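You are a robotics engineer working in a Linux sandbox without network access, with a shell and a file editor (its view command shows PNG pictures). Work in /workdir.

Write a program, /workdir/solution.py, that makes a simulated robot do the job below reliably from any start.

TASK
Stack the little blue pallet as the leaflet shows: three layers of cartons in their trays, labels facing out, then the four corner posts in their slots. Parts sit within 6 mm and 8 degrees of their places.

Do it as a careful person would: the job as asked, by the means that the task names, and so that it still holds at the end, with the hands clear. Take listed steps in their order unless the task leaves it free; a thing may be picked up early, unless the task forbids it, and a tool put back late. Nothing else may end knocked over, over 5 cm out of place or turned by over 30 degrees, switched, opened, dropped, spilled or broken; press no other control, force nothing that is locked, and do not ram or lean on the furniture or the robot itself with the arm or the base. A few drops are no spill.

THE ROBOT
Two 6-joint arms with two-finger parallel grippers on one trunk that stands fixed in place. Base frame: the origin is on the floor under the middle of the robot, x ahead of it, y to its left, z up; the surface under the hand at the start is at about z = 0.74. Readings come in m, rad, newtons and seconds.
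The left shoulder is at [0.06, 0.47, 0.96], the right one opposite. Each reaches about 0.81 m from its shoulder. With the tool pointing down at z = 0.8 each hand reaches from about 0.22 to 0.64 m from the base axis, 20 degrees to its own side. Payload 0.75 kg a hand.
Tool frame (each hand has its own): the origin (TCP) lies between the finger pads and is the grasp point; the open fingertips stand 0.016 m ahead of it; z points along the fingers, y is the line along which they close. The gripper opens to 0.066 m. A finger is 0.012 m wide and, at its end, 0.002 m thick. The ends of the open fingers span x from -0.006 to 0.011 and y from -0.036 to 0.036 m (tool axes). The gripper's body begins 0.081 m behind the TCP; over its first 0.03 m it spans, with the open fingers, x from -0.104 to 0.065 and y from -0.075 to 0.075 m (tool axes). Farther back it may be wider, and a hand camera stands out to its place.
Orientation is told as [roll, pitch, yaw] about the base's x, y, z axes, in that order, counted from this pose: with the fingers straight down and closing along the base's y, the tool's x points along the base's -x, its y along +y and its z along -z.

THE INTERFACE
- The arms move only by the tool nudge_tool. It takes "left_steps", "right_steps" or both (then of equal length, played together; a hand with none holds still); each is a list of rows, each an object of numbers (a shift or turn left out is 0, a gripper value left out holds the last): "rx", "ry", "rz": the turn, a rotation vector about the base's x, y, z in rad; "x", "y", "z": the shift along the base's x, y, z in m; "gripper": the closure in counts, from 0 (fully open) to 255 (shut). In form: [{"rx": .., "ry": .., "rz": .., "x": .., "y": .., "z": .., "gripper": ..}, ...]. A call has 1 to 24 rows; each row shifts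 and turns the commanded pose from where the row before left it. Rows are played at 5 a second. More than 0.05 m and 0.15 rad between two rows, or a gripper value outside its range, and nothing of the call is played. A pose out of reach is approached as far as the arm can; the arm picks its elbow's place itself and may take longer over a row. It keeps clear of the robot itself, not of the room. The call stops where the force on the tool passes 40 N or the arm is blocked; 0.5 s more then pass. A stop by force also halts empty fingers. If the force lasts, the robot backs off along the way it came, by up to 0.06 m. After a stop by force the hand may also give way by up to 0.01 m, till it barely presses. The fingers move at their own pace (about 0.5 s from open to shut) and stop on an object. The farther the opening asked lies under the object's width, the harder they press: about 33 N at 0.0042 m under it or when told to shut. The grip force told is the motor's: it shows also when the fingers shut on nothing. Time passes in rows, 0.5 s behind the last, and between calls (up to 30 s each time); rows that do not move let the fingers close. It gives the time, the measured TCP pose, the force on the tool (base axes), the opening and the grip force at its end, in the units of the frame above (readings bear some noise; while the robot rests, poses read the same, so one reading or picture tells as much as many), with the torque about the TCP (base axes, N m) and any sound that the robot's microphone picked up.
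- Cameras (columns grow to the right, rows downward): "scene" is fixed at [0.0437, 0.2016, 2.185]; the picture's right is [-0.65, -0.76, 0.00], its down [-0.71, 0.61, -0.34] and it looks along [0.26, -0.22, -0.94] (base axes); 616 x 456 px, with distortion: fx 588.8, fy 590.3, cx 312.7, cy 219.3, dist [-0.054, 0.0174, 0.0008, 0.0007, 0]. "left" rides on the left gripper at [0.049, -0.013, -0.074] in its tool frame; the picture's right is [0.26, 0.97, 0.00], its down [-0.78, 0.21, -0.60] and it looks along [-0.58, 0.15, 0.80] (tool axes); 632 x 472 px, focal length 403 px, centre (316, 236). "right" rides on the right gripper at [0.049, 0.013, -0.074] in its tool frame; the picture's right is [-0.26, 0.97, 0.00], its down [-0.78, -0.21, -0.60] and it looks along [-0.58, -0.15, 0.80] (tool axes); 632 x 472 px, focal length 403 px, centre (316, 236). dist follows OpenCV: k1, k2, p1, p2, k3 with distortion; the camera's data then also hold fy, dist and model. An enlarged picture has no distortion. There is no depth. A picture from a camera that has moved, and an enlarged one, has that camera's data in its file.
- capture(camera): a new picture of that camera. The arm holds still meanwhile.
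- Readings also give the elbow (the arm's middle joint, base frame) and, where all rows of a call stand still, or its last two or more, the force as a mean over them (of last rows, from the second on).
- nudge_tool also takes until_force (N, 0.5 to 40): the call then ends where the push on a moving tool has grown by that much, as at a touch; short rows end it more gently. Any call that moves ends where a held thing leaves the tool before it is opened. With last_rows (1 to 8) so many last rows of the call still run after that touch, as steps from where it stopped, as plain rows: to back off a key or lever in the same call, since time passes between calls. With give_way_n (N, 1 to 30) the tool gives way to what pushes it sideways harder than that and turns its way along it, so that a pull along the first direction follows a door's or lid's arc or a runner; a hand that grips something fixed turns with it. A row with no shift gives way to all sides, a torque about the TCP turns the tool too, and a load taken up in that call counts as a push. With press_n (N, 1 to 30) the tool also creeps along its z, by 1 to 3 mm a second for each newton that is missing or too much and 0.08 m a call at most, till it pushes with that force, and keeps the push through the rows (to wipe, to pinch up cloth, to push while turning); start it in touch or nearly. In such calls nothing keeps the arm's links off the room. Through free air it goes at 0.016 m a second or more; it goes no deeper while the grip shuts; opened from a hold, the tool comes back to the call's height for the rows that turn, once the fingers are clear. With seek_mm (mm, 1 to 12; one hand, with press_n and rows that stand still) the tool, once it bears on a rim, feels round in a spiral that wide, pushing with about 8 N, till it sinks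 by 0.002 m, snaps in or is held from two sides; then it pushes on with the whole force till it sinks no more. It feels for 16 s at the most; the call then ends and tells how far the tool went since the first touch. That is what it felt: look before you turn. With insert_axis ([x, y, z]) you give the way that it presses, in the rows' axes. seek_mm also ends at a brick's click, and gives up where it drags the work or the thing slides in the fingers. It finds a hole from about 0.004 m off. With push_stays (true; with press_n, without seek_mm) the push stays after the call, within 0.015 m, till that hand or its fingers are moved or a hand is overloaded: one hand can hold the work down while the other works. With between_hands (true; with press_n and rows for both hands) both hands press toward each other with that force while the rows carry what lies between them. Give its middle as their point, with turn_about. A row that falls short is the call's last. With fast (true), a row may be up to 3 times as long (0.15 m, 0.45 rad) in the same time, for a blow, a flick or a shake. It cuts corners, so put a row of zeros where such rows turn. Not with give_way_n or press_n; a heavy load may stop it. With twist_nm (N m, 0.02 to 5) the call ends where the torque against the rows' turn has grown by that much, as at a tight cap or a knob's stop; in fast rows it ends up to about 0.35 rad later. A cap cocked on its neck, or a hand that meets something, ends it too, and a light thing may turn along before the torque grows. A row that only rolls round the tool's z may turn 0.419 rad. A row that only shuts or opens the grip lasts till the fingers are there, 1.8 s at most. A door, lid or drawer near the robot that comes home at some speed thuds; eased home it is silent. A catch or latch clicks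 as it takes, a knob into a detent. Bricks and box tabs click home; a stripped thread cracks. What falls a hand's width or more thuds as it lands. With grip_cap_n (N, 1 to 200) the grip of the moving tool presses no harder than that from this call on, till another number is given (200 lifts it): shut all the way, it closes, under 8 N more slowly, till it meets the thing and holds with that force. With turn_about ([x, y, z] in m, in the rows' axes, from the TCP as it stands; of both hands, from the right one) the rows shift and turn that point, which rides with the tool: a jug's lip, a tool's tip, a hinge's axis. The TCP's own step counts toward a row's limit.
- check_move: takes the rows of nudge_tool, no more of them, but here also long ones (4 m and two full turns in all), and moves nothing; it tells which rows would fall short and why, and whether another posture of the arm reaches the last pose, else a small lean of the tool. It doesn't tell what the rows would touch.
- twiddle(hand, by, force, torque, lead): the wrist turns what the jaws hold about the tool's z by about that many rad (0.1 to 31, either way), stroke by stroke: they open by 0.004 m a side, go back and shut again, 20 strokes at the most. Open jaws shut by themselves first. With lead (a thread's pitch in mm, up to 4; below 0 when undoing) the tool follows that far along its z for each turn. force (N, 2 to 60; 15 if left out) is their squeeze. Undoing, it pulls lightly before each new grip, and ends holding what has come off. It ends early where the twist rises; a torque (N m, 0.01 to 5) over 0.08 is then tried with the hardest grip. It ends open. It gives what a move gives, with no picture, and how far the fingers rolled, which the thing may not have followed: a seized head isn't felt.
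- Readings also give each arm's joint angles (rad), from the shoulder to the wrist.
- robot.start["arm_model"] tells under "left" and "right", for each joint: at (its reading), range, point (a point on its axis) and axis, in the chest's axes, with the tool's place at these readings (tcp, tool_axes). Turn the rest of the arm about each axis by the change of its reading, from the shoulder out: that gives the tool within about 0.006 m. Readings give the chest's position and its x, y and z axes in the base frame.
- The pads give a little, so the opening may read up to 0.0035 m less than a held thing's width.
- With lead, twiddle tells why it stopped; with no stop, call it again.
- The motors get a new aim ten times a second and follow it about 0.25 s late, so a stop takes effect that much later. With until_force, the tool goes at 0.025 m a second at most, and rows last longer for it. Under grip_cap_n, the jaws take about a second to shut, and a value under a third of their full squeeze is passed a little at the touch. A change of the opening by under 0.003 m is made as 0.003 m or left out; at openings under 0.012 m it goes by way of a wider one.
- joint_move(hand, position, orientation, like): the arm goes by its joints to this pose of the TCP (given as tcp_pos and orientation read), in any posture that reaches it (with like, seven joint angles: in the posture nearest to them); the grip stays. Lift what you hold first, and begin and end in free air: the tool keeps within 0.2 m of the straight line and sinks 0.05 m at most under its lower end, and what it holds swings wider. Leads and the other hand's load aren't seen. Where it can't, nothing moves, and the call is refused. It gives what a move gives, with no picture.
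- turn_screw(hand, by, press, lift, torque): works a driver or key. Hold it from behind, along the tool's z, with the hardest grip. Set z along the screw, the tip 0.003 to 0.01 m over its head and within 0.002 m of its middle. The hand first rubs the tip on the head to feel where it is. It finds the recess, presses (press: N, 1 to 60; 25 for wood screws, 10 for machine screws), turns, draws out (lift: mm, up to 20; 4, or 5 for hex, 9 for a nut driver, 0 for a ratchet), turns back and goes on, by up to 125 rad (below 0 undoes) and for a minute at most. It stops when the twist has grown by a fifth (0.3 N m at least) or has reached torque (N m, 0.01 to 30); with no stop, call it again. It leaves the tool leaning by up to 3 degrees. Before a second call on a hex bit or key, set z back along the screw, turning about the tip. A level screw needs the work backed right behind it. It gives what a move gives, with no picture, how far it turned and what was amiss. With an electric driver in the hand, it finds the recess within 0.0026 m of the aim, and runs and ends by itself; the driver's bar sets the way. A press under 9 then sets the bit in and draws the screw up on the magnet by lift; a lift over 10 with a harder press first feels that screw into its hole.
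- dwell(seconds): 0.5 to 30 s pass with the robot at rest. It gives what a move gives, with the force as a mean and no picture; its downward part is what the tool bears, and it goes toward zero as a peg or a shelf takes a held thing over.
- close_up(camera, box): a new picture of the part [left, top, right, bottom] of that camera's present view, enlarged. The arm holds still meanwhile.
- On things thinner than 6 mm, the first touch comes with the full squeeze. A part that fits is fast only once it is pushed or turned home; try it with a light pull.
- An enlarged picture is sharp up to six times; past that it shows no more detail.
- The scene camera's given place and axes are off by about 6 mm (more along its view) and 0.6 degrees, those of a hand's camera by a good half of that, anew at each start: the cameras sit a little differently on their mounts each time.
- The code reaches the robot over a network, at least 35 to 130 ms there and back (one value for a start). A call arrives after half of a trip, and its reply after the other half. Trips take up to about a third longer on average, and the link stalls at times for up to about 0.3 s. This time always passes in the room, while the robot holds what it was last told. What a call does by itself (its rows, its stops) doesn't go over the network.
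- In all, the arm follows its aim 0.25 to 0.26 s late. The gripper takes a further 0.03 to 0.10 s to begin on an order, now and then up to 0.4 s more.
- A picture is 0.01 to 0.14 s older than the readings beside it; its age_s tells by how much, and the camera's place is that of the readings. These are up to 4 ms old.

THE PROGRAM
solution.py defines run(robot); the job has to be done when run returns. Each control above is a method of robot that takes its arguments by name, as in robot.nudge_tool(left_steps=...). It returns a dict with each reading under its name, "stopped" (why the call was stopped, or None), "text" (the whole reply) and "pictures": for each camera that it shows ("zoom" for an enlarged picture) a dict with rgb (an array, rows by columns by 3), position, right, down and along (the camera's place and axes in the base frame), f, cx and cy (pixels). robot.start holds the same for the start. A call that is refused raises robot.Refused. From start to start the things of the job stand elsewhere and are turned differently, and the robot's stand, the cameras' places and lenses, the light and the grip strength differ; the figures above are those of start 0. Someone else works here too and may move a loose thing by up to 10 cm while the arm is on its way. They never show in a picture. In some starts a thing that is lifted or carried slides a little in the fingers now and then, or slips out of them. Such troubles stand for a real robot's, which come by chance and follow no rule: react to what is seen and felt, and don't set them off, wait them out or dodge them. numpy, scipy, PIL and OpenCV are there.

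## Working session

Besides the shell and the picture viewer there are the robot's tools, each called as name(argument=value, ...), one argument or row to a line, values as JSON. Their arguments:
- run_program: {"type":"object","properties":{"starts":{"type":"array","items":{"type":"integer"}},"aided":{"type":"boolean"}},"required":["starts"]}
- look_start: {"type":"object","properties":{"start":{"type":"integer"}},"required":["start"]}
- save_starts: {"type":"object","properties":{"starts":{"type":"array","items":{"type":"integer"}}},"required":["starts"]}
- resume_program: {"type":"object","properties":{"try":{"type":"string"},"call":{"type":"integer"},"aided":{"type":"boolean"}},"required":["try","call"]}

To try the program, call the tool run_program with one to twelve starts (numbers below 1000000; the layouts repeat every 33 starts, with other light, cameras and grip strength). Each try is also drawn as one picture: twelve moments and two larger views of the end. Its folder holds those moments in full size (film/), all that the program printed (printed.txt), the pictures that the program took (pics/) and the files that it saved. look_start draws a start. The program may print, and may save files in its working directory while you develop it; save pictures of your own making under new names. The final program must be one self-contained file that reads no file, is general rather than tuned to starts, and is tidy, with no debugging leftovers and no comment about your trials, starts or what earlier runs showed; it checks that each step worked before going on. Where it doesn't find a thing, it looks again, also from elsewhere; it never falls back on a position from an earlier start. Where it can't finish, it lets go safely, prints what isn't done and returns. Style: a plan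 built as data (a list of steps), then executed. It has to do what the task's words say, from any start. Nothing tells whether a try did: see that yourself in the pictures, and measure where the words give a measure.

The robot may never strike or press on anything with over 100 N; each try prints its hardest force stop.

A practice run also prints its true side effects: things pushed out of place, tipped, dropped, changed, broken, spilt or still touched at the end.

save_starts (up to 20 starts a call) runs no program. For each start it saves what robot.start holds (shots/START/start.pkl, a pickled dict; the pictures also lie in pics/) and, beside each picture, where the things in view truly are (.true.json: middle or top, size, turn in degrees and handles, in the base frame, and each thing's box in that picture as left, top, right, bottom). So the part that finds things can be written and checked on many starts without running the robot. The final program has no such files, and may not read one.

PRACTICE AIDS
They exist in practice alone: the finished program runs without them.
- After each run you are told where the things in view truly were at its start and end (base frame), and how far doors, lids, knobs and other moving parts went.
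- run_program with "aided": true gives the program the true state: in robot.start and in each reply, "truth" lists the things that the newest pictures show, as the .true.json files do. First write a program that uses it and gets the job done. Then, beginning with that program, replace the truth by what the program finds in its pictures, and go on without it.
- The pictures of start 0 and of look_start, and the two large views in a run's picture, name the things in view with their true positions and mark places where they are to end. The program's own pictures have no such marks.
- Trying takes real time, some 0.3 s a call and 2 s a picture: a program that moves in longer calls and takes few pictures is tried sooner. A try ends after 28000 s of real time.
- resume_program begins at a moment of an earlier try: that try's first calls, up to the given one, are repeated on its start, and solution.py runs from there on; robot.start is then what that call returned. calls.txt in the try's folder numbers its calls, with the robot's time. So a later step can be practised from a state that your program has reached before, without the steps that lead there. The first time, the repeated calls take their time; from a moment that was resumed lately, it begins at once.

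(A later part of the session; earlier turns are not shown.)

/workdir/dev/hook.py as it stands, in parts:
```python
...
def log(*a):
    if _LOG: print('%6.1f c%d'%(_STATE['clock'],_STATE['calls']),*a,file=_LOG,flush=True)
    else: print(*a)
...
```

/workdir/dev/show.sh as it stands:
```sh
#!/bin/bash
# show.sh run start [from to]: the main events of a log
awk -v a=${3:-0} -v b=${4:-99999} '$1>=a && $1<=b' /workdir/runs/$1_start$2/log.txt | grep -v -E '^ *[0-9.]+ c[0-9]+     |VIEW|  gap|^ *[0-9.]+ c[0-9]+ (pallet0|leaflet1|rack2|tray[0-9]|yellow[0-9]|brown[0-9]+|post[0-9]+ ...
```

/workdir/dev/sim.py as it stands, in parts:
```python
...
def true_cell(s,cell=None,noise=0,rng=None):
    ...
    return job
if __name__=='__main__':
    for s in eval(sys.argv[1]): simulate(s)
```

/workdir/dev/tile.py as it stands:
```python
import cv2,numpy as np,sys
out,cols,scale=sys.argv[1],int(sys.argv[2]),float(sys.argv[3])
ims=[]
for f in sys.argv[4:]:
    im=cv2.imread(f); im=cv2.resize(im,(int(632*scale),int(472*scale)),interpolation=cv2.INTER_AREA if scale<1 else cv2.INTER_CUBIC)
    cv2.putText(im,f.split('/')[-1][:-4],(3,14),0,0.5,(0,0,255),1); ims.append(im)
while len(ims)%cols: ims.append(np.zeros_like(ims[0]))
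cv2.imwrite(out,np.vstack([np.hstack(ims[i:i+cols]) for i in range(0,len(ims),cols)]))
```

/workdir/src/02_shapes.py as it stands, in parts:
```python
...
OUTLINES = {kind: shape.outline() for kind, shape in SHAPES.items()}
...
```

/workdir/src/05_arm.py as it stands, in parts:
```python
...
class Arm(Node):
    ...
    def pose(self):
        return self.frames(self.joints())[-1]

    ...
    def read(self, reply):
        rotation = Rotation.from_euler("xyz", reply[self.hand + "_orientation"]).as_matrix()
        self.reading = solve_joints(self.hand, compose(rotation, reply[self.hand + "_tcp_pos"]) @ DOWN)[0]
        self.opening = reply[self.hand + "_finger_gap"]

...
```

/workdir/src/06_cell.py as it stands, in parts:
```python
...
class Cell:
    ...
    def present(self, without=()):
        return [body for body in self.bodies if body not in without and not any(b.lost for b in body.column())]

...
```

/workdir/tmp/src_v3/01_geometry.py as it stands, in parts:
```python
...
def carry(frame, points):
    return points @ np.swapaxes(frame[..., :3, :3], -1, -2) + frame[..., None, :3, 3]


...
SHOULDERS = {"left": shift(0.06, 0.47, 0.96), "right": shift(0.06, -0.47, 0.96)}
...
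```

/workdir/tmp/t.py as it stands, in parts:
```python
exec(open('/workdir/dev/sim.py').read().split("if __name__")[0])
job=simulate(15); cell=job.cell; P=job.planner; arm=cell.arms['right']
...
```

```bash
cd /workdir && awk '$1>=1054 && $1<=1128' runs/019_start282/log.txt | cut -c1-118 | grep -E 'VIEW|post|tray|pallet|sink' | grep -v scene | head -120
```

```text
1054.1 c581 VIEW 163 cam right
1054.1 c581     pallet0   ok sh 0.76 su 0.72 L 474 chi  0.9 [ 0.72 -0.01  0.08 -0.   -0.03  0.03]
1054.1 c581     tray5     ok sh 0.66 su 0.53 L 641 chi  0.2 [-0.12 -0.07 -0.05 -0.06  0.    0.01]
1054.1 c581     tray3     ok sh 0.56 su 0.35 L 768 chi  0.6 [ 0.01 -0.23 -0.09 -0.05 -0.   -0.04]
1054.1 c581     tray4     ok sh 0.77 su 0.65 L 630 chi  0.1 [-0.47 -0.53 -0.01 -0.03 -0.02 -0.31]
1054.1 c581   stack tray5[ 1.  -1.1  0.2] brown14[24.9 42.7  0.4] brown10[-41.5  22.1   0.3] brown15[-23.1 -45.8   0.2
1054.1 c581 STEP post 1
1054.1 c582     pallet0   ok sh 0.71 su 0.44 L 590 chi  0.4 [-0.79 -0.11 -0.01  0.01 -0.01 -0.07]
1054.1 c582     tray5     NO sh 0.48 su 0.47 L 833 chi  0.2 [-0.01  0.07 -0.02 -0.04 -0.02 -0.09]
1054.1 c582     tray3     NO sh 0.38 su 0.30 L 775 chi  0.4 [-0.01  0.18 -0.   -0.03  0.    0.01]
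1054.1 c582     tray4     ok sh 0.78 su 0.75 L 719 chi  0.6 [ 0.07  0.19 -0.03 -0.03  0.01  0.04]
1054.1 c582 PICK right post19 [ 0.52 -0.27] tilt 12 
1059.8 c584 VIEW 165 cam right
1059.8 c584     post19    ok sh 1.00 su 1.00 L  91 chi  1.1 [ 0.19  0.21  0.03 -0.1   0.08  0.04]
1059.8 c584     post18    ok sh 0.73 su 0.41 L 304 chi  1.0 [ 0.16 -0.33  0.09  0.01  0.07 -0.  ]
1059.8 c584     post20    ok sh 0.79 su 0.49 L  71 chi  0.1 [ 0.05 -0.01 -0.02 -0.01  0.03  0.04]
1071.0 c590 VIEW 166 cam right
1071.0 c590     post19    ok sh 0.90 su 0.58 L 228 chi  0.8 [ 0.58  0.14  0.29  0.02  0.09 -0.18]
1071.0 c590     pallet0   ok sh 0.83 su 0.69 L 226 chi  3.2 [ 0.9   0.04  0.32 -0.1  -0.12  0.52]
1071.0 c590     tray5     ok sh 0.58 su 0.32 L 266 chi  0.4 [ 0.18 -0.08 -0.01  0.01  0.02  0.06]
1071.0 c590     tray3     ok sh 0.59 su 0.51 L 222 chi  0.7 [ 0.27 -0.05 -0.02 -0.01 -0.01 -0.02]
1071.0 c590     tray4     ok sh 0.84 su 0.70 L 318 chi  5.2 [-0.52  0.45 -0.27  0.22  0.23 -0.09]
1074.3 c593 VIEW 167 cam right
1074.3 c593     post19    ok sh 0.82 su 0.44 L 230 chi  0.1 [-0.01  0.2  -0.03  0.05  0.06  0.01]
1074.3 c593     pallet0   ok sh 1.00 su 1.00 L 193 chi  2.3 [ 0.61 -0.22  0.2  -0.03 -0.02 -0.08]
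1074.3 c593     tray5     ok sh 0.86 su 0.63 L 236 chi  0.6 [-0.14  0.15  0.03 -0.   -0.01  0.05]
1074.3 c593     tray3     ok sh 0.98 su 0.92 L 107 chi  0.3 [-0.13 -0.01 -0.    0.   -0.02  0.05]
1074.3 c593     tray4     ok sh 1.00 su 1.00 L 119 chi  1.1 [-0.14  0.21 -0.15  0.09  0.05  0.04]
1076.4 c594     sink 1.3 [ 4.8  -2.67]
1078.0 c596 VIEW 168 cam right
1078.0 c596     post19    ok sh 0.87 su 0.55 L 174 chi  2.1 [-2.66 -0.03 -0.14 -0.01  0.93  0.07]
1078.0 c596     pallet0   ok sh 0.96 su 0.70 L 214 chi  1.0 [ 0.39  0.19  0.12 -0.03 -0.04 -0.1 ]
1078.0 c596     tray5     ok sh 0.85 su 0.63 L 242 chi  0.0 [-0.01  0.    0.    0.   -0.    0.  ]
1078.0 c596     tray3     ok sh 0.97 su 0.91 L 106 chi  0.2 [-0.11 -0.02  0.01  0.   -0.02  0.07]
1078.0 c596     tray4     ok sh 1.00 su 1.00 L 112 chi  0.6 [-0.1   0.17 -0.1   0.05  0.03  0.03]
1080.8 c599 VIEW 169 cam right
1080.8 c599     post19    ok sh 0.85 su 0.55 L 114 chi  0.1 [-0.66  0.01 -0.1  -0.01  0.24  0.03]
1080.8 c599     pallet0   ok sh 0.91 su 0.61 L 218 chi  0.1 [ 0.01 -0.01 -0.    0.01  0.    0.05]
1080.8 c599     tray5     ok sh 0.76 su 0.41 L 171 chi  0.4 [-0.1   0.11  0.01 -0.   -0.01  0.07]
1080.8 c599     tray3     NO sh 0.38 su 0.27 L 107 chi  0.0 [-0.02 -0.01  0.    0.   -0.    0.02]
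1080.8 c599     tray3     NO sh 0.38 su 0.27 L 107 chi  0.0 [-0.02 -0.01  0.    0.   -0.    0.02]
1080.8 c599     tray3     ok sh 0.93 su 0.76 L 105 chi  0.1 [ 1.64  0.    0.   -0.    0.01  0.38]
1084.0 c602 VIEW 170 cam right
1084.0 c602     post19    ok sh 0.85 su 0.55 L 113 chi  0.1 [-0.27 -0.01  0.03 -0.01  0.1   0.09]
1084.0 c602     pallet0   ok sh 0.95 su 0.63 L 195 chi  0.6 [-0.75  0.65  0.08 -0.05 -0.03 -0.29]
1084.0 c602     tray5     ok sh 0.81 su 0.50 L 178 chi  6.6 [-1.03  0.    0.01 -0.03 -0.18 -0.16]
1084.0 c602     tray3     NO sh 0.75 su 0.15 L 112 chi  0.7 [ 0.28 -0.02 -0.01 -0.01 -0.05 -0.01]
1084.0 c602     tray4     NO sh 1.00 su 1.00 L  38 chi  0.0 [-0.42 -0.    0.    0.   -0.    0.14]
1084.0 c602     tray3     NO sh 0.75 su 0.15 L 112 chi  0.8 [ 0.31 -0.02 -0.02 -0.02 -0.07  0.  ]
1084.0 c602     tray4     ok sh 1.00 su 1.00 L  51 chi  0.1 [-0.49 -0.    0.   -0.   -0.    0.11]
1087.2 c605 VIEW 171 cam right
1087.2 c605     post19    ok sh 0.82 su 0.55 L 113 chi  0.1 [-0.48  0.01  0.   -0.    0.14  0.01]
1087.2 c605     pallet0   ok sh 0.96 su 0.68 L 221 chi  1.6 [ 0.18  0.09 -0.12  0.02  0.03  0.23]
1087.2 c605     tray5     ok sh 0.76 su 0.46 L 241 chi  1.3 [-0.31  0.04 -0.02  0.02  0.01 -0.04]
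1087.2 c605     tray3     ok sh 0.91 su 0.69 L 105 chi  0.7 [ 0.28 -0.03 -0.01 -0.01 -0.04  0.02]
1089.2 c606     sink 0.2 [ 2.7  -4.08]
1090.7 c608 VIEW 172 cam right
1090.7 c608     post19    ok sh 0.81 su 0.55 L 114 chi  0.5 [-1.59  0.   -0.11  0.01  0.56  0.06]
1090.7 c608     pallet0   ok sh 0.96 su 0.70 L 227 chi  2.0 [ 0.32 -0.64  0.25 -0.04 -0.05 -0.01]
1090.7 c608     tray5     ok sh 0.70 su 0.45 L 243 chi  0.5 [-0.26  0.24  0.01  0.   -0.01 -0.1 ]
1090.7 c608     tray3     ok sh 0.83 su 0.50 L 104 chi  0.5 [ 0.23 -0.   -0.02 -0.01 -0.01  0.  ]
1093.6 c611 VIEW 173 cam right
1093.6 c611     post19    ok sh 0.78 su 0.42 L  52 chi  0.0 [0.01 0.   0.05 0.   0.03 0.01]
1093.6 c611     pallet0   ok sh 0.90 su 0.60 L 220 chi  1.3 [-0.02 -0.4   0.2  -0.02 -0.04  0.12]
1093.6 c611     tray5     ok sh 0.68 su 0.55 L 250 chi  0.3 [-0.15 -0.01 -0.01  0.   -0.01 -0.06]
1093.6 c611     tray3     ok sh 0.86 su 0.59 L 105 chi  0.3 [-0.15  0.    0.    0.    0.   -0.01]
1096.4 c614 VIEW 174 cam right
1096.4 c614     post19    ok sh 0.80 su 0.43 L  52 chi  0.0 [0.03 0.   0.05 0.   0.01 0.01]
1096.4 c614     pallet0   ok sh 0.96 su 0.63 L 233 chi  0.0 [-0.01 -0.05 -0.01  0.01  0.    0.01]
1096.4 c614     tray5     ok sh 0.67 su 0.54 L 255 chi  0.1 [-0.05 -0.04 -0.01  0.   -0.   -0.04]
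1096.4 c614     tray3     ok sh 0.83 su 0.56 L 105 chi  0.1 [-0.06  0.01  0.    0.   -0.   -0.02]
1098.7 c615     sink 2.1 [ 7.76 -3.56]
1100.2 c617 VIEW 175 cam right
1100.2 c617     post19    ok sh 0.81 su 0.43 L  52 chi  0.1 [-0.06 -0.01 -0.15  0.    0.06  0.  ]
1100.2 c617     pallet0   ok sh 0.92 su 0.60 L 246 chi  0.2 [-0.09  0.06 -0.07 -0.    0.01 -0.07]
1100.2 c617     tray5     ok sh 0.73 su 0.49 L 317 chi  0.5 [-0.11 -0.28 -0.02  0.01  0.02 -0.05]
1100.2 c617     tray3     ok sh 0.82 su 0.50 L 103 chi  0.1 [ 0.11  0.01 -0.01 -0.    0.01 -0.01]
1103.1 c620 VIEW 176 cam right
1103.1 c620     post19    ok sh 0.76 su 0.41 L  52 chi  0.0 [ 0.08 -0.01  0.11  0.   -0.02  0.  ]
1103.1 c620     pallet0   ok sh 0.96 su 0.63 L 206 chi  0.1 [ 0.08 -0.04  0.04 -0.03 -0.   -0.04]
1103.1 c620     tray5     ok sh 0.71 su 0.56 L 255 chi  0.4 [-0.01  0.14  0.01 -0.01  0.    0.08]
1103.1 c620     tray3     ok sh 0.85 su 0.56 L 102 chi  0.3 [-0.15 -0.01  0.01  0.   -0.01  0.01]
1105.2 c621     sink 1.2 [ 6.15 -2.42]
1106.7 c623 VIEW 177 cam right
1106.7 c623     post19    ok sh 0.78 su 0.41 L  52 chi  0.1 [-0.11 -0.01 -0.19 -0.    0.05 -0.  ]
1106.7 c623     pallet0   ok sh 0.92 su 0.60 L 229 chi  0.1 [ 0.11  0.08  0.   -0.01 -0.   -0.03]
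1106.7 c623     tray5     ok sh 0.78 su 0.49 L 314 chi  0.1 [ 0.   -0.01 -0.01  0.    0.03 -0.1 ]
1106.7 c623     tray3     NO sh 0.65 su 0.14 L 171 chi  0.7 [ 0.04  0.39  0.05  0.03  0.04 -0.04]
1106.7 c623     tray3     NO sh 0.65 su 0.14 L 171 chi  0.7 [ 0.04  0.39  0.05  0.03  0.04 -0.04]
1109.6 c626 VIEW 178 cam right
1109.6 c626     post19    ok sh 0.71 su 0.41 L  52 chi  0.0 [ 0.1  -0.02  0.13 -0.01 -0.04 -0.01]
1109.6 c626     pallet0   ok sh 0.96 su 0.63 L 209 chi  0.2 [ 0.06 -0.11  0.09 -0.04 -0.01 -0.03]
1109.6 c626     tray5     ok sh 0.69 su 0.53 L 260 chi  0.1 [-0.08 -0.    0.01  0.   -0.01  0.05]
1109.6 c626     tray3     ok sh 0.86 su 0.57 L 105 chi  0.3 [-0.14 -0.01  0.01  0.   -0.01  0.02]
1112.5 c629 VIEW 179 cam right
1112.5 c629     post19    ok sh 0.80 su 0.44 L  52 chi  0.0 [ 0.07 -0.01  0.06 -0.02 -0.04 -0.  ]
1112.5 c629     pallet0   ok sh 1.00 su 1.00 L 219 chi  0.3 [0.13 0.01 0.01 0.   0.   0.09]
1112.5 c629     tray5     ok sh 0.74 su 0.58 L 267 chi  0.4 [-0.1   0.07  0.01 -0.   -0.01  0.07]
1112.5 c629     tray3     ok sh 0.88 su 0.63 L 105 chi  0.4 [-0.16 -0.01  0.01  0.   -0.01  0.02]
1115.3 c632 VIEW 180 cam right
1115.3 c632     post19    ok sh 0.80 su 0.44 L  52 chi  0.0 [ 0.07 -0.01  0.04 -0.02 -0.04 -0.  ]
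1115.3 c632     pallet0   ok sh 0.93 su 0.60 L 228 chi  0.5 [ 0.27  0.04  0.03 -0.03  0.    0.03]
1115.3 c632     tray5     ok sh 0.69 su 0.53 L 264 chi  0.9 [-0.06  0.17  0.02 -0.01 -0.    0.1 ]
1115.3 c632     tray3     ok sh 0.86 su 0.59 L 105 chi  0.3 [-0.13 -0.01  0.01  0.   -0.01  0.02]
1117.5 c633     sink -6.3 [ 0.97 -0.19]
1119.1 c634     sink -15.2 [0.7  0.18]
1120.7 c635     sink 1.9 [ 3.35 -2.66]
1123.8 c638 VIEW 181 cam right
1123.8 c638     post19    ok sh 0.90 su 0.69 L 189 chi  0.7 [ 0.   -0.22  1.13  0.41  0.28 -0.13]
1123.8 c638     pallet0   ok sh 0.90 su 0.61 L 237 chi  0.5 [-0.29  0.22  0.07  0.03  0.04 -0.  ]
1123.8 c638     tray5     ok sh 0.95 su 0.82 L 110 chi  0.0 [ 0.02 -0.02 -0.   -0.    0.    0.06]
1123.8 c638     tray3     NO sh 0.75 su 0.59 L  35 chi  0.4 [-0.14 -0.03 -0.02 -0.   -0.01  0.11]
1123.8 c638   released post19 [-0.1  -0.1   1.02  0.47  0.35 -0.12]
1126.7 c640 VIEW 182 cam right
1126.7 c640     pallet0   ok sh 0.81 su 0.74 L 453 chi  2.8 [-0.51  0.61 -0.73 -0.02  0.04  0.01]
1126.7 c640     tray5     ok sh 0.60 su 0.57 L 309 chi  0.8 [-0.12 -0.04  0.14 -0.06  0.04 -0.15]
1126.7 c640     tray3     NO sh 0.34 su 0.07 L 293 chi  2.3 [-0.    0.69  0.    0.03 -0.01 -0.08]
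1126.7 c640     tray3     NO sh 0.34 su 0.07 L 293 chi  2.3 [-0.    0.69  0.    0.03 -0.01 -0.08]
1126.7 c640     tray3     NO sh 0.30 su 0.22 L 306 chi  0.8 [ 2.62 -0.42 -0.01 -0.03  0.01 -3.56]
1126.7 c640     tray4     NO sh 0.44 su 0.21 L 432 chi  0.4 [-0.3   0.14  0.    0.01  0.02 -0.47]
```

```bash
cd /workdir && cat dev/sim.py dev/simall.sh; cat > tmp/map.py <<'EOF'
exec(open('/workdir/dev/sim.py').read().split("if __name__")[0])
ims=[]
for s in map(int,sys.argv[1:]):
    cell=true_cell(s); im=np.full((640,440,3),255,np.uint8)
    def px(p): return np.c_[p[...,0]*500-10,320-p[...,1]*500].astype(np.int32)
    for b in cell.present():
        c={'brown':(60,110,170),'yellow':(0,200,230),'tray':(170,170,170),'pallet':(200,100,0),'rack':(40,80,120),'post':(0,0,0),'leaflet':(220,220,220)}[b.kind]
        cv2.fillConvexPoly(im,cv2.convexHull(px(carry(b.pose(),OUTLINES[b.kind]))),c)
    for h in SHOULDERS.values():
        for r in (.6,.72): cv2.circle(im,tuple(px(h[:3,3][None])[0].tolist()),int(r*500),(0,0,255),1)
        cv2.circle(im,tuple(px(h[:3,3][None])[0].tolist()),4,(0,0,255),-1)
    cv2.putText(im,str(s),(20,320),0,1,(0,0,0),2); ims.append(im)
cv2.imwrite('/workdir/tmp/map.png',np.hstack(ims))
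EOF
python tmp/map.py 0 6 17 15
```

```text
# offline: run the real job logic on true layouts with ideal handling, without the robot
exec(open('/workdir/dev/lib.py').read())
racks=pickle.load(open('/workdir/tmp/racks.pkl','rb'))
def true_cell(s,cell=None,noise=0,rng=None):
    cell=cell or Cell(Stub(s)); _STATE['cell']=cell
    L={}
    for t in layout(s): L[(t['name'],round(t['centre'][0],2),round(t['centre'][1],2))]=t
    v=View(undistorted(cell.scene_picture),cell.overhead); v.classify(v.mat_tint())
    C=[t for t in L.values() if 'carton' in t['name']]; ys=[]
    G=v.detect('pallet')+v.detect('tray')+v.detect('brown')+v.detect('yellow'); pairs=[]
    for g in G:
        t=min(L.values(),key=lambda t:norm(t['centre'][:2]-g[:2,3])); pairs.append(g[:2,3]-t['centre'][:2])
    off=np.median(pairs,0)
    for t in C:
        P=carry(upright(*(t['centre'][:2]+off),t['yaw']*DEG),grid((-30,-15,0,15,30),(-15,-9,9,15),(40,))*MM); px=v.project(P)[0]
        y,b=v.lookup(v.colours['yellow'],px).sum(),v.lookup(v.colours['brown'],px).sum(); ys.append((y-b)/(y+b+2)-t['centre'][1])
    yel=set(np.argsort(ys)[-4:])
    for t in L.values():
        kind='pallet' if 'pallet' in t['name'] else 'tray' if 'tray' in t['name'] else 'yellow' if C.index(t) in yel else 'brown'
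        b=[b for b in cell.missing() if b.kind==kind]
        if not b: print('extra',t); continue
        b=b[0]; b.lost=False; b.local=upright(*t['centre'][:2],t['yaw']*DEG); b.label=-3
    for b,k in((cell.rack,'rack'),(cell.leaflet,'leaflet')):
        b.local=flattened(racks[s%33][k]); b.lost=False
    if cell.leaflet.local[0,3]<.5: cell.leaflet.local=upright(.71,0.03,0)
    return cell
def tag(arm,b,g): return f"{arm.hand[0]}{name(b)[0]}{name(b)[-2:].lstrip('wnyt')}{'R' if g.rough else ''}"
OUT=[]
class Ideal(Handler):
    def pick(s,arm,b,g):
        s.tag=tag(arm,b,g); arm.reading=arm.reach(b.pose()@g.tool@STAND_OFF); b.attach(arm,inverse(g.square),np.zeros(6)); arm.held=b
    def put(s,arm,parent,pose,mark):
        b=arm.held; arm.held=None; b.attach(parent,pose if parent is None else inverse(parent.pose())@pose,np.zeros(6)); OUT.append(mark+s.tag); arm.reading=PARKED
    def set_down(s,arm,spot): s.put(arm,None,spot,'~')
    def stack_tray(s,arm,sup,seat): s.put(arm,sup,s.cell.pallet.pose()@seat,'')
    stack_carton=insert_post=stack_tray
    def drag(s,st):
        d=(st.tools[-1]-st.tools[0])[:3,3]; d*=1-.006/norm(d); st.body.local=shift(*d)@st.body.local
        OUT.append(f"DRAG-{st.arm.hand[0]}-{name(st.body)}({norm(d)*1000:.0f}mm,side{abs(d@st.body.local[:3,1])/norm(d):.1f},tilt{lean(st.tools[0]@DOWN)/DEG:.0f})" if st.body.kind!='pallet' else '>')
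def simulate(s,prepare=None):
    t0=time.time(); OUT.clear(); plan=make_plan(); job=Job(Stub(s),[p.slot for p in plan if p.slot]); cell=true_cell(s,job.cell)
    job.handler=Ideal(cell,job.planner); job.account_for_all=lambda:0; cell.survey_stack=lambda a:0
    for a in cell.arms.values(): a.reading=PARKED
    if prepare: prepare(cell)
    try:
        for p in plan[1:-1]: p.action(job,*[p.slot]*(p.slot is not None))
    except (Setback,GiveUp) as e: OUT.append(f'STUCK {p.name}: {e}')
    g=cell.pallet.pose(); print(s,'lost%d'%len(cell.missing()),'r%.3f'%apart(g,SHOULDERS['right']),*[o for o in OUT if o[0] in '~>DSl' or 'R' in o],'n',len(OUT),'t%.0f'%(time.time()-t0),flush=True)
    return job
if __name__=='__main__':
    for s in eval(sys.argv[1]): simulate(s)
cd /workdir; (timeout 570 python dev/sim.py "range(0,33,2)" > tmp/s0.txt 2>&1 &) ; timeout 570 python dev/sim.py "range(1,33,2)" > tmp/s1.txt 2>&1; while pgrep -f dev/sim.py >/dev/null; do sleep 2; done; cat tmp/s0.txt tmp/s1.txt | sort -n | sed -E 's/ ~?[lr][btyp][0-9]+ / /g; s/ ~?[lr][btyp][0-9]+ / /g;s/ ~?[lr][btyp][0-9]+ / /g' | cut -c1-200
```

View /workdir/tmp/map.png

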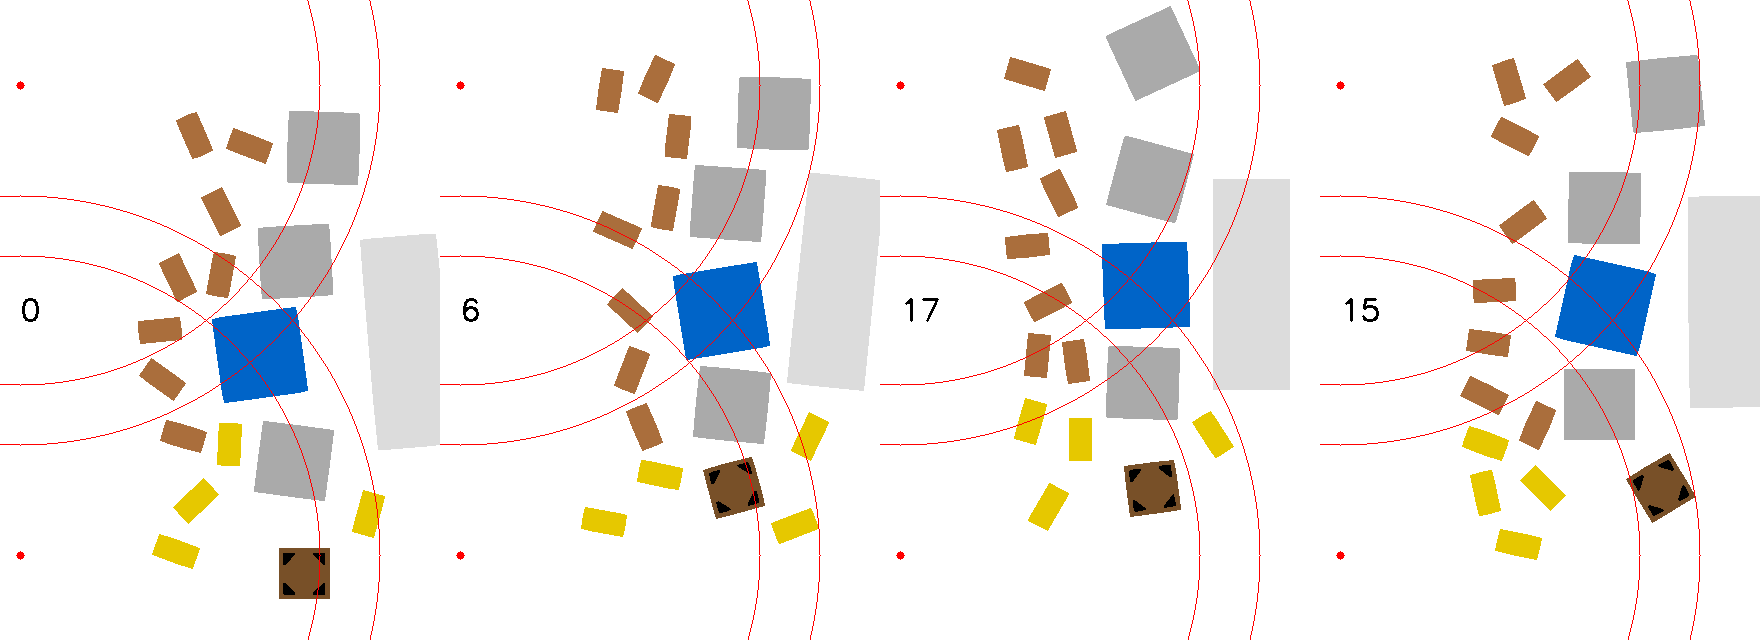

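```bash
cd /workdir && cat > tmp/pokes.py <<'EOF'
import glob,re,sys
for f in sorted(glob.glob(f'/workdir/runs/{sys.argv[1]}_start*/log.txt')):
    on=False; cur=[]
    for l in open(f):
        if 'PICK' in l: on='post' in l; cur=[l.split('tilt')[1].strip()]
        if 'SETDOWN' in l: on=False
        if on and 'sink' in l: cur.append(re.sub(r' +',' ',l.split('sink')[1].strip()))
        if on and ('released' in l or 'SETBACK' in l): print(f.split('/')[3][4:],' | '.join(cur),'=>',l.split('released')[-1].strip()[7:60]); on=False
EOF
python tmp/pokes.py 019
```

```text
start103 12 | -2.7 [0.33 0.16] | -12.8 [-0.71 1.99] | 2.2 [-0.59 -0.14] => [-0.13  0.08  1.05 -0.01 -0.18  0.12]
start103 12 | -5.9 [-0.6 -0.79] | -13.1 [-1.24 0.3 ] | 2.6 [-1.64 -1.94] => [ 0.02  0.26  1.1   0.04 -0.16  0.36]
start103 12 | -4.3 [ 0.75 -2.48] | -13.9 [ 0.16 -2.19] | 2.3 [ 0.16 -0.12] => [ 0.18 -0.37  0.84 -0.04  0.11 -0.59]
start103 12 => c943 SETBACK the post is not where it should be
start103 12 => c1190 SETBACK the post is not where it should be
start176 12 | -5.3 [-1.49 1.38] | -13.9 [-0.96 0.43] | 1.8 [1.81 0.94] => [-0.21  0.54  1.23 -0.11 -0.01  0.16]
start176 12 | -4.9 [-0.03 0.23] | -14.5 [0.37 1.07] | 2.2 [-1.36 -2.45] => [ 0.01 -0.1   1.02  0.07 -0.05  0.41]
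start176 12 | 1.0 [-3.07 3.43] | -5.7 [-0.19 0. ] | -13.8 [-0.36 -0.26] | 2.2 [-2.26 3.15] => [ 0.38  0.08  1.47  0.23 -0.26 -0.12]
start176 12 | -4.9 [ 0.08 -0.6 ] | -14.1 [-2.12 -1.33] | 4.7 [0.4 2.6] => [ 0.01  0.4   1.02  0.56  0.   -0.09]
start213 12 | -6.0 [0.14 0.88] | -13.3 [0.56 0.94] | 2.5 [ 1.08 -0.71] => [ 0.53 -0.26  1.23 -0.17  0.2  -0.03]
start213 12 | -6.3 [ 0.95 -0.1 ] | -15.3 [0.39 1.09] | 2.1 [-1.31 -3.3 ] => [ 0.03 -0.21  1.1   0.3  -0.03 -0.01]
start213 12 | 2.5 [-3.99 7.04] | 1.8 [-3.27 3.44] | 3.0 [-2.88 6.29] | 2.2 [-3.89 5.65] | 2.3 [-3.47 4.54] | -0.0 [-2.54 1.68] | 1.4 [-4.72 5.97] | 0.3 [-2.79 3.77] | -4.7 [-0.19 1.37] | -13.2 [-0.65 1.62] | 4.1 [-2.6 3.64] => [ 0.44 -0.15  1.56  0.23 -0.07 -1.83]
start213 12 | -1.0 [0.71 0.18] | -5.6 [-2.33 -1.91] | -14.8 [-1.89 -1.24] | 0.4 [1.39 1.5 ] => [-0.33  0.23 -0.21 -0.07 -0.23  0.44]
start282 12 | 1.3 [ 4.8 -2.67] | 0.2 [ 2.7 -4.08] | 2.1 [ 7.76 -3.56] | 1.2 [ 6.15 -2.42] | -6.3 [ 0.97 -0.19] | -15.2 [0.7 0.18] | 1.9 [ 3.35 -2.66] => [-0.1  -0.1   1.02  0.47  0.35 -0.12]
start355 12 | -4.2 [-0.17 0.49] | -12.4 [0.52 1.22] | 1.4 [ 3.83 -1.61] => [0.38 0.27 0.7  0.19 0.19 0.15]
start355 12 | -5.2 [ 0.01 -0.77] | -12.6 [1.23 0.28] | 2.7 [-0.85 -1.92] => [-0.41 -0.69  0.98  0.16  0.01  0.06]
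start393 12 | 0.9 [ 2.71 -3.19] | -4.8 [ 0.49 -0.05] | -14.4 [ 0. -0.67] | 1.9 [ 3.49 -2.56] => [-0.25 -0.24  0.71  0.11 -0.13  0.29]
start393 12 | -4.2 [-0.86 0.3 ] | -12.3 [0.03 0.91] | 2.0 [-2.29 -1.1 ] => [ 0.1   0.33  1.04 -0.2  -0.02  0.23]
start393 12 | -4.2 [ 0.34 -0.61] | -12.4 [ 0.62 -0.67] | 3.1 [-0.03 1.1 ] => [0.08 0.13 1.13 0.14 0.04 0.09]
start393 18 | -5.8 [ 0.35 -0.07] | -15.2 [ 1.06 -0.03] | 2.2 [1.95 1.55] => [ 0.49 -0.27  1.02  0.09 -0.12  0.24]
start427 12 | 1.8 [ 6.88 -1.3 ] | -0.4 [ 3.65 -0.95] | -6.1 [-0.29 -0.39] | -13.6 [-0.32 0.32] | 2.4 [ 2.13 -0.07] => [-0.44 -0.39  1.5  -0.07  0.02 -0.11]
start427 12 | -2.4 [0.29 0.01] | -11.6 [0.88 0.03] | 2.0 [-0.52 -0.94] => [ 0.59  0.61  1.39  0.15 -0.06 -0.21]
start427 24 => c621 SETBACK the post has to be taken in another way
start427 12 | 2.4 [-4.3 4.41] | -6.2 [ 0.17 -0.81] | -15.1 [ 0.26 -0.97] | 2.7 [-2.74 2.92] => [ 0.81  0.8   1.72  0.32 -0.12 -0.12]
start427 12 | 1.6 [4.72 4.12] | -3.4 [1.79 2.41] | -15.5 [-2.51 1.12] | 2.2 [2.41 2.92] => [ 1.11 -0.36  0.22 -0.1  -0.25  0.35]
start68 12 | 2.1 [ 4.24 -4.72] | -4.2 [-0.97 0.14] | -12.9 [-1.53 0.25] | 2.1 [ 1.65 -1.92] => [0.02 0.03 1.3  0.13 0.07 0.51]
start68 12 => c593 SETBACK the post cannot be lined up with its slo
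start68 12 | -4.7 [-0.34 -0.47] | -13.2 [ 0.21 -1.14] | 2.7 [-2.64 -3.47] => [-0.55 -0.48  1.32  0.18 -0.09 -0.11]
start68 12 | 1.0 [-1.83 4.41] | -6.6 [ 0.5 -0.05] | -13.6 [0.01 0.15] | 2.4 [-0.74 3.53] => [ 0.13 -0.27  1.68  0.25 -0.28 -0.2 ]
```

```bash
cd /workdir && W=150 dev/show.sh 019 68 1356 1560; grep -E "^13[5-9].*VIEW|^14[0-2].*VIEW" runs/019_start68/log.txt | head -12; python dev/tile.py tmp/t.png 3 0.62 runs/019_start68/v2{22,23,24,25,26,27}.jpg
```

```text
1356.7 c775 STOPPED stopped in row 6 (right hand): the held thing left the tool; the commanded pose is now the measured one clock: 1356.7
1356.7 c775 SETBACK the right arm was stopped: stopped in row 6 (right hand): the held thing left the tool; the commanded pose is now the measured one
1356.7 c775 LOSE yellow8
1361.5 c779   stack tray4[ 0.1 -0.6  0.2] yellow6[-44.4 -25.1  -0.2] yellow7[ 22.1 -43.4  -0.1]
1361.5 c779 STEP carton 1 of layer 2
1361.5 c780 SEARCH ['yellow8']
1482.6 c843 SEARCHED ['yellow8']
1482.6 c843 PICK right yellow9 [ 0.36 -0.58] tilt 0 
1529.4 c868 STOPPED stopped in row 4 (right hand): the force on the tool passed its limit at 49 N (the readings are from after the stop); the commande
1529.4 c868 SETBACK the right arm was stopped: stopped in row 4 (right hand): the force on the tool passed its limit at 49 N (the readings are from af
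1532.0 c870 SETDOWN [ 0.36 -0.58]
1541.9 c875 STOPPED stopped in row 4 (right hand): the force on the tool passed its limit at 40 N (the readings are from after the stop); the commande
1541.9 c875 SETBACK the right arm was stopped: stopped in row 4 (right hand): the force on the tool passed its limit at 40 N (the readings are from af
1544.4 c877 SETBACK no hand can take the part
1544.4 c877 SETBACK no hand can take the part
1544.4 c877 SETBACK no hand can take the part
1544.4 c877 SETBACK no hand can take the part
1544.4 c877 SETBACK no hand can take the part
1544.4 c877 SETBACK no hand can take the part
1554.1 c881 STOPPED stopped in row 3 (right hand): the force on the tool passed its limit at 49 N (the readings are from after the stop); the commande
1554.1 c881 SETBACK the right arm was stopped: stopped in row 3 (right hand): the force on the tool passed its limit at 49 N (the readings are from af
1554.1 c881 SUMMARY t0.6 b2.1 b1.4 b2.7 b2.7 t4.8 - y6.1 y4.9 - - - - - - p2.6 p2.3 p2.6 -
1361.5 c779 VIEW 218 cam right
1361.5 c780 VIEW 219 cam scene
1368.2 c782 VIEW 220 cam right
1372.9 c784 VIEW 221 cam scene
1372.9 c785 VIEW 222 cam scene
1372.9 c786 VIEW 223 cam scene
1372.9 c787 VIEW 224 cam scene
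1385.3 c790 VIEW 225 cam scene
1385.3 c791 VIEW 226 cam scene
1385.3 c792 VIEW 227 cam scene
1385.3 c793 VIEW 228 cam scene
1398.1 c796 VIEW 229 cam right
```

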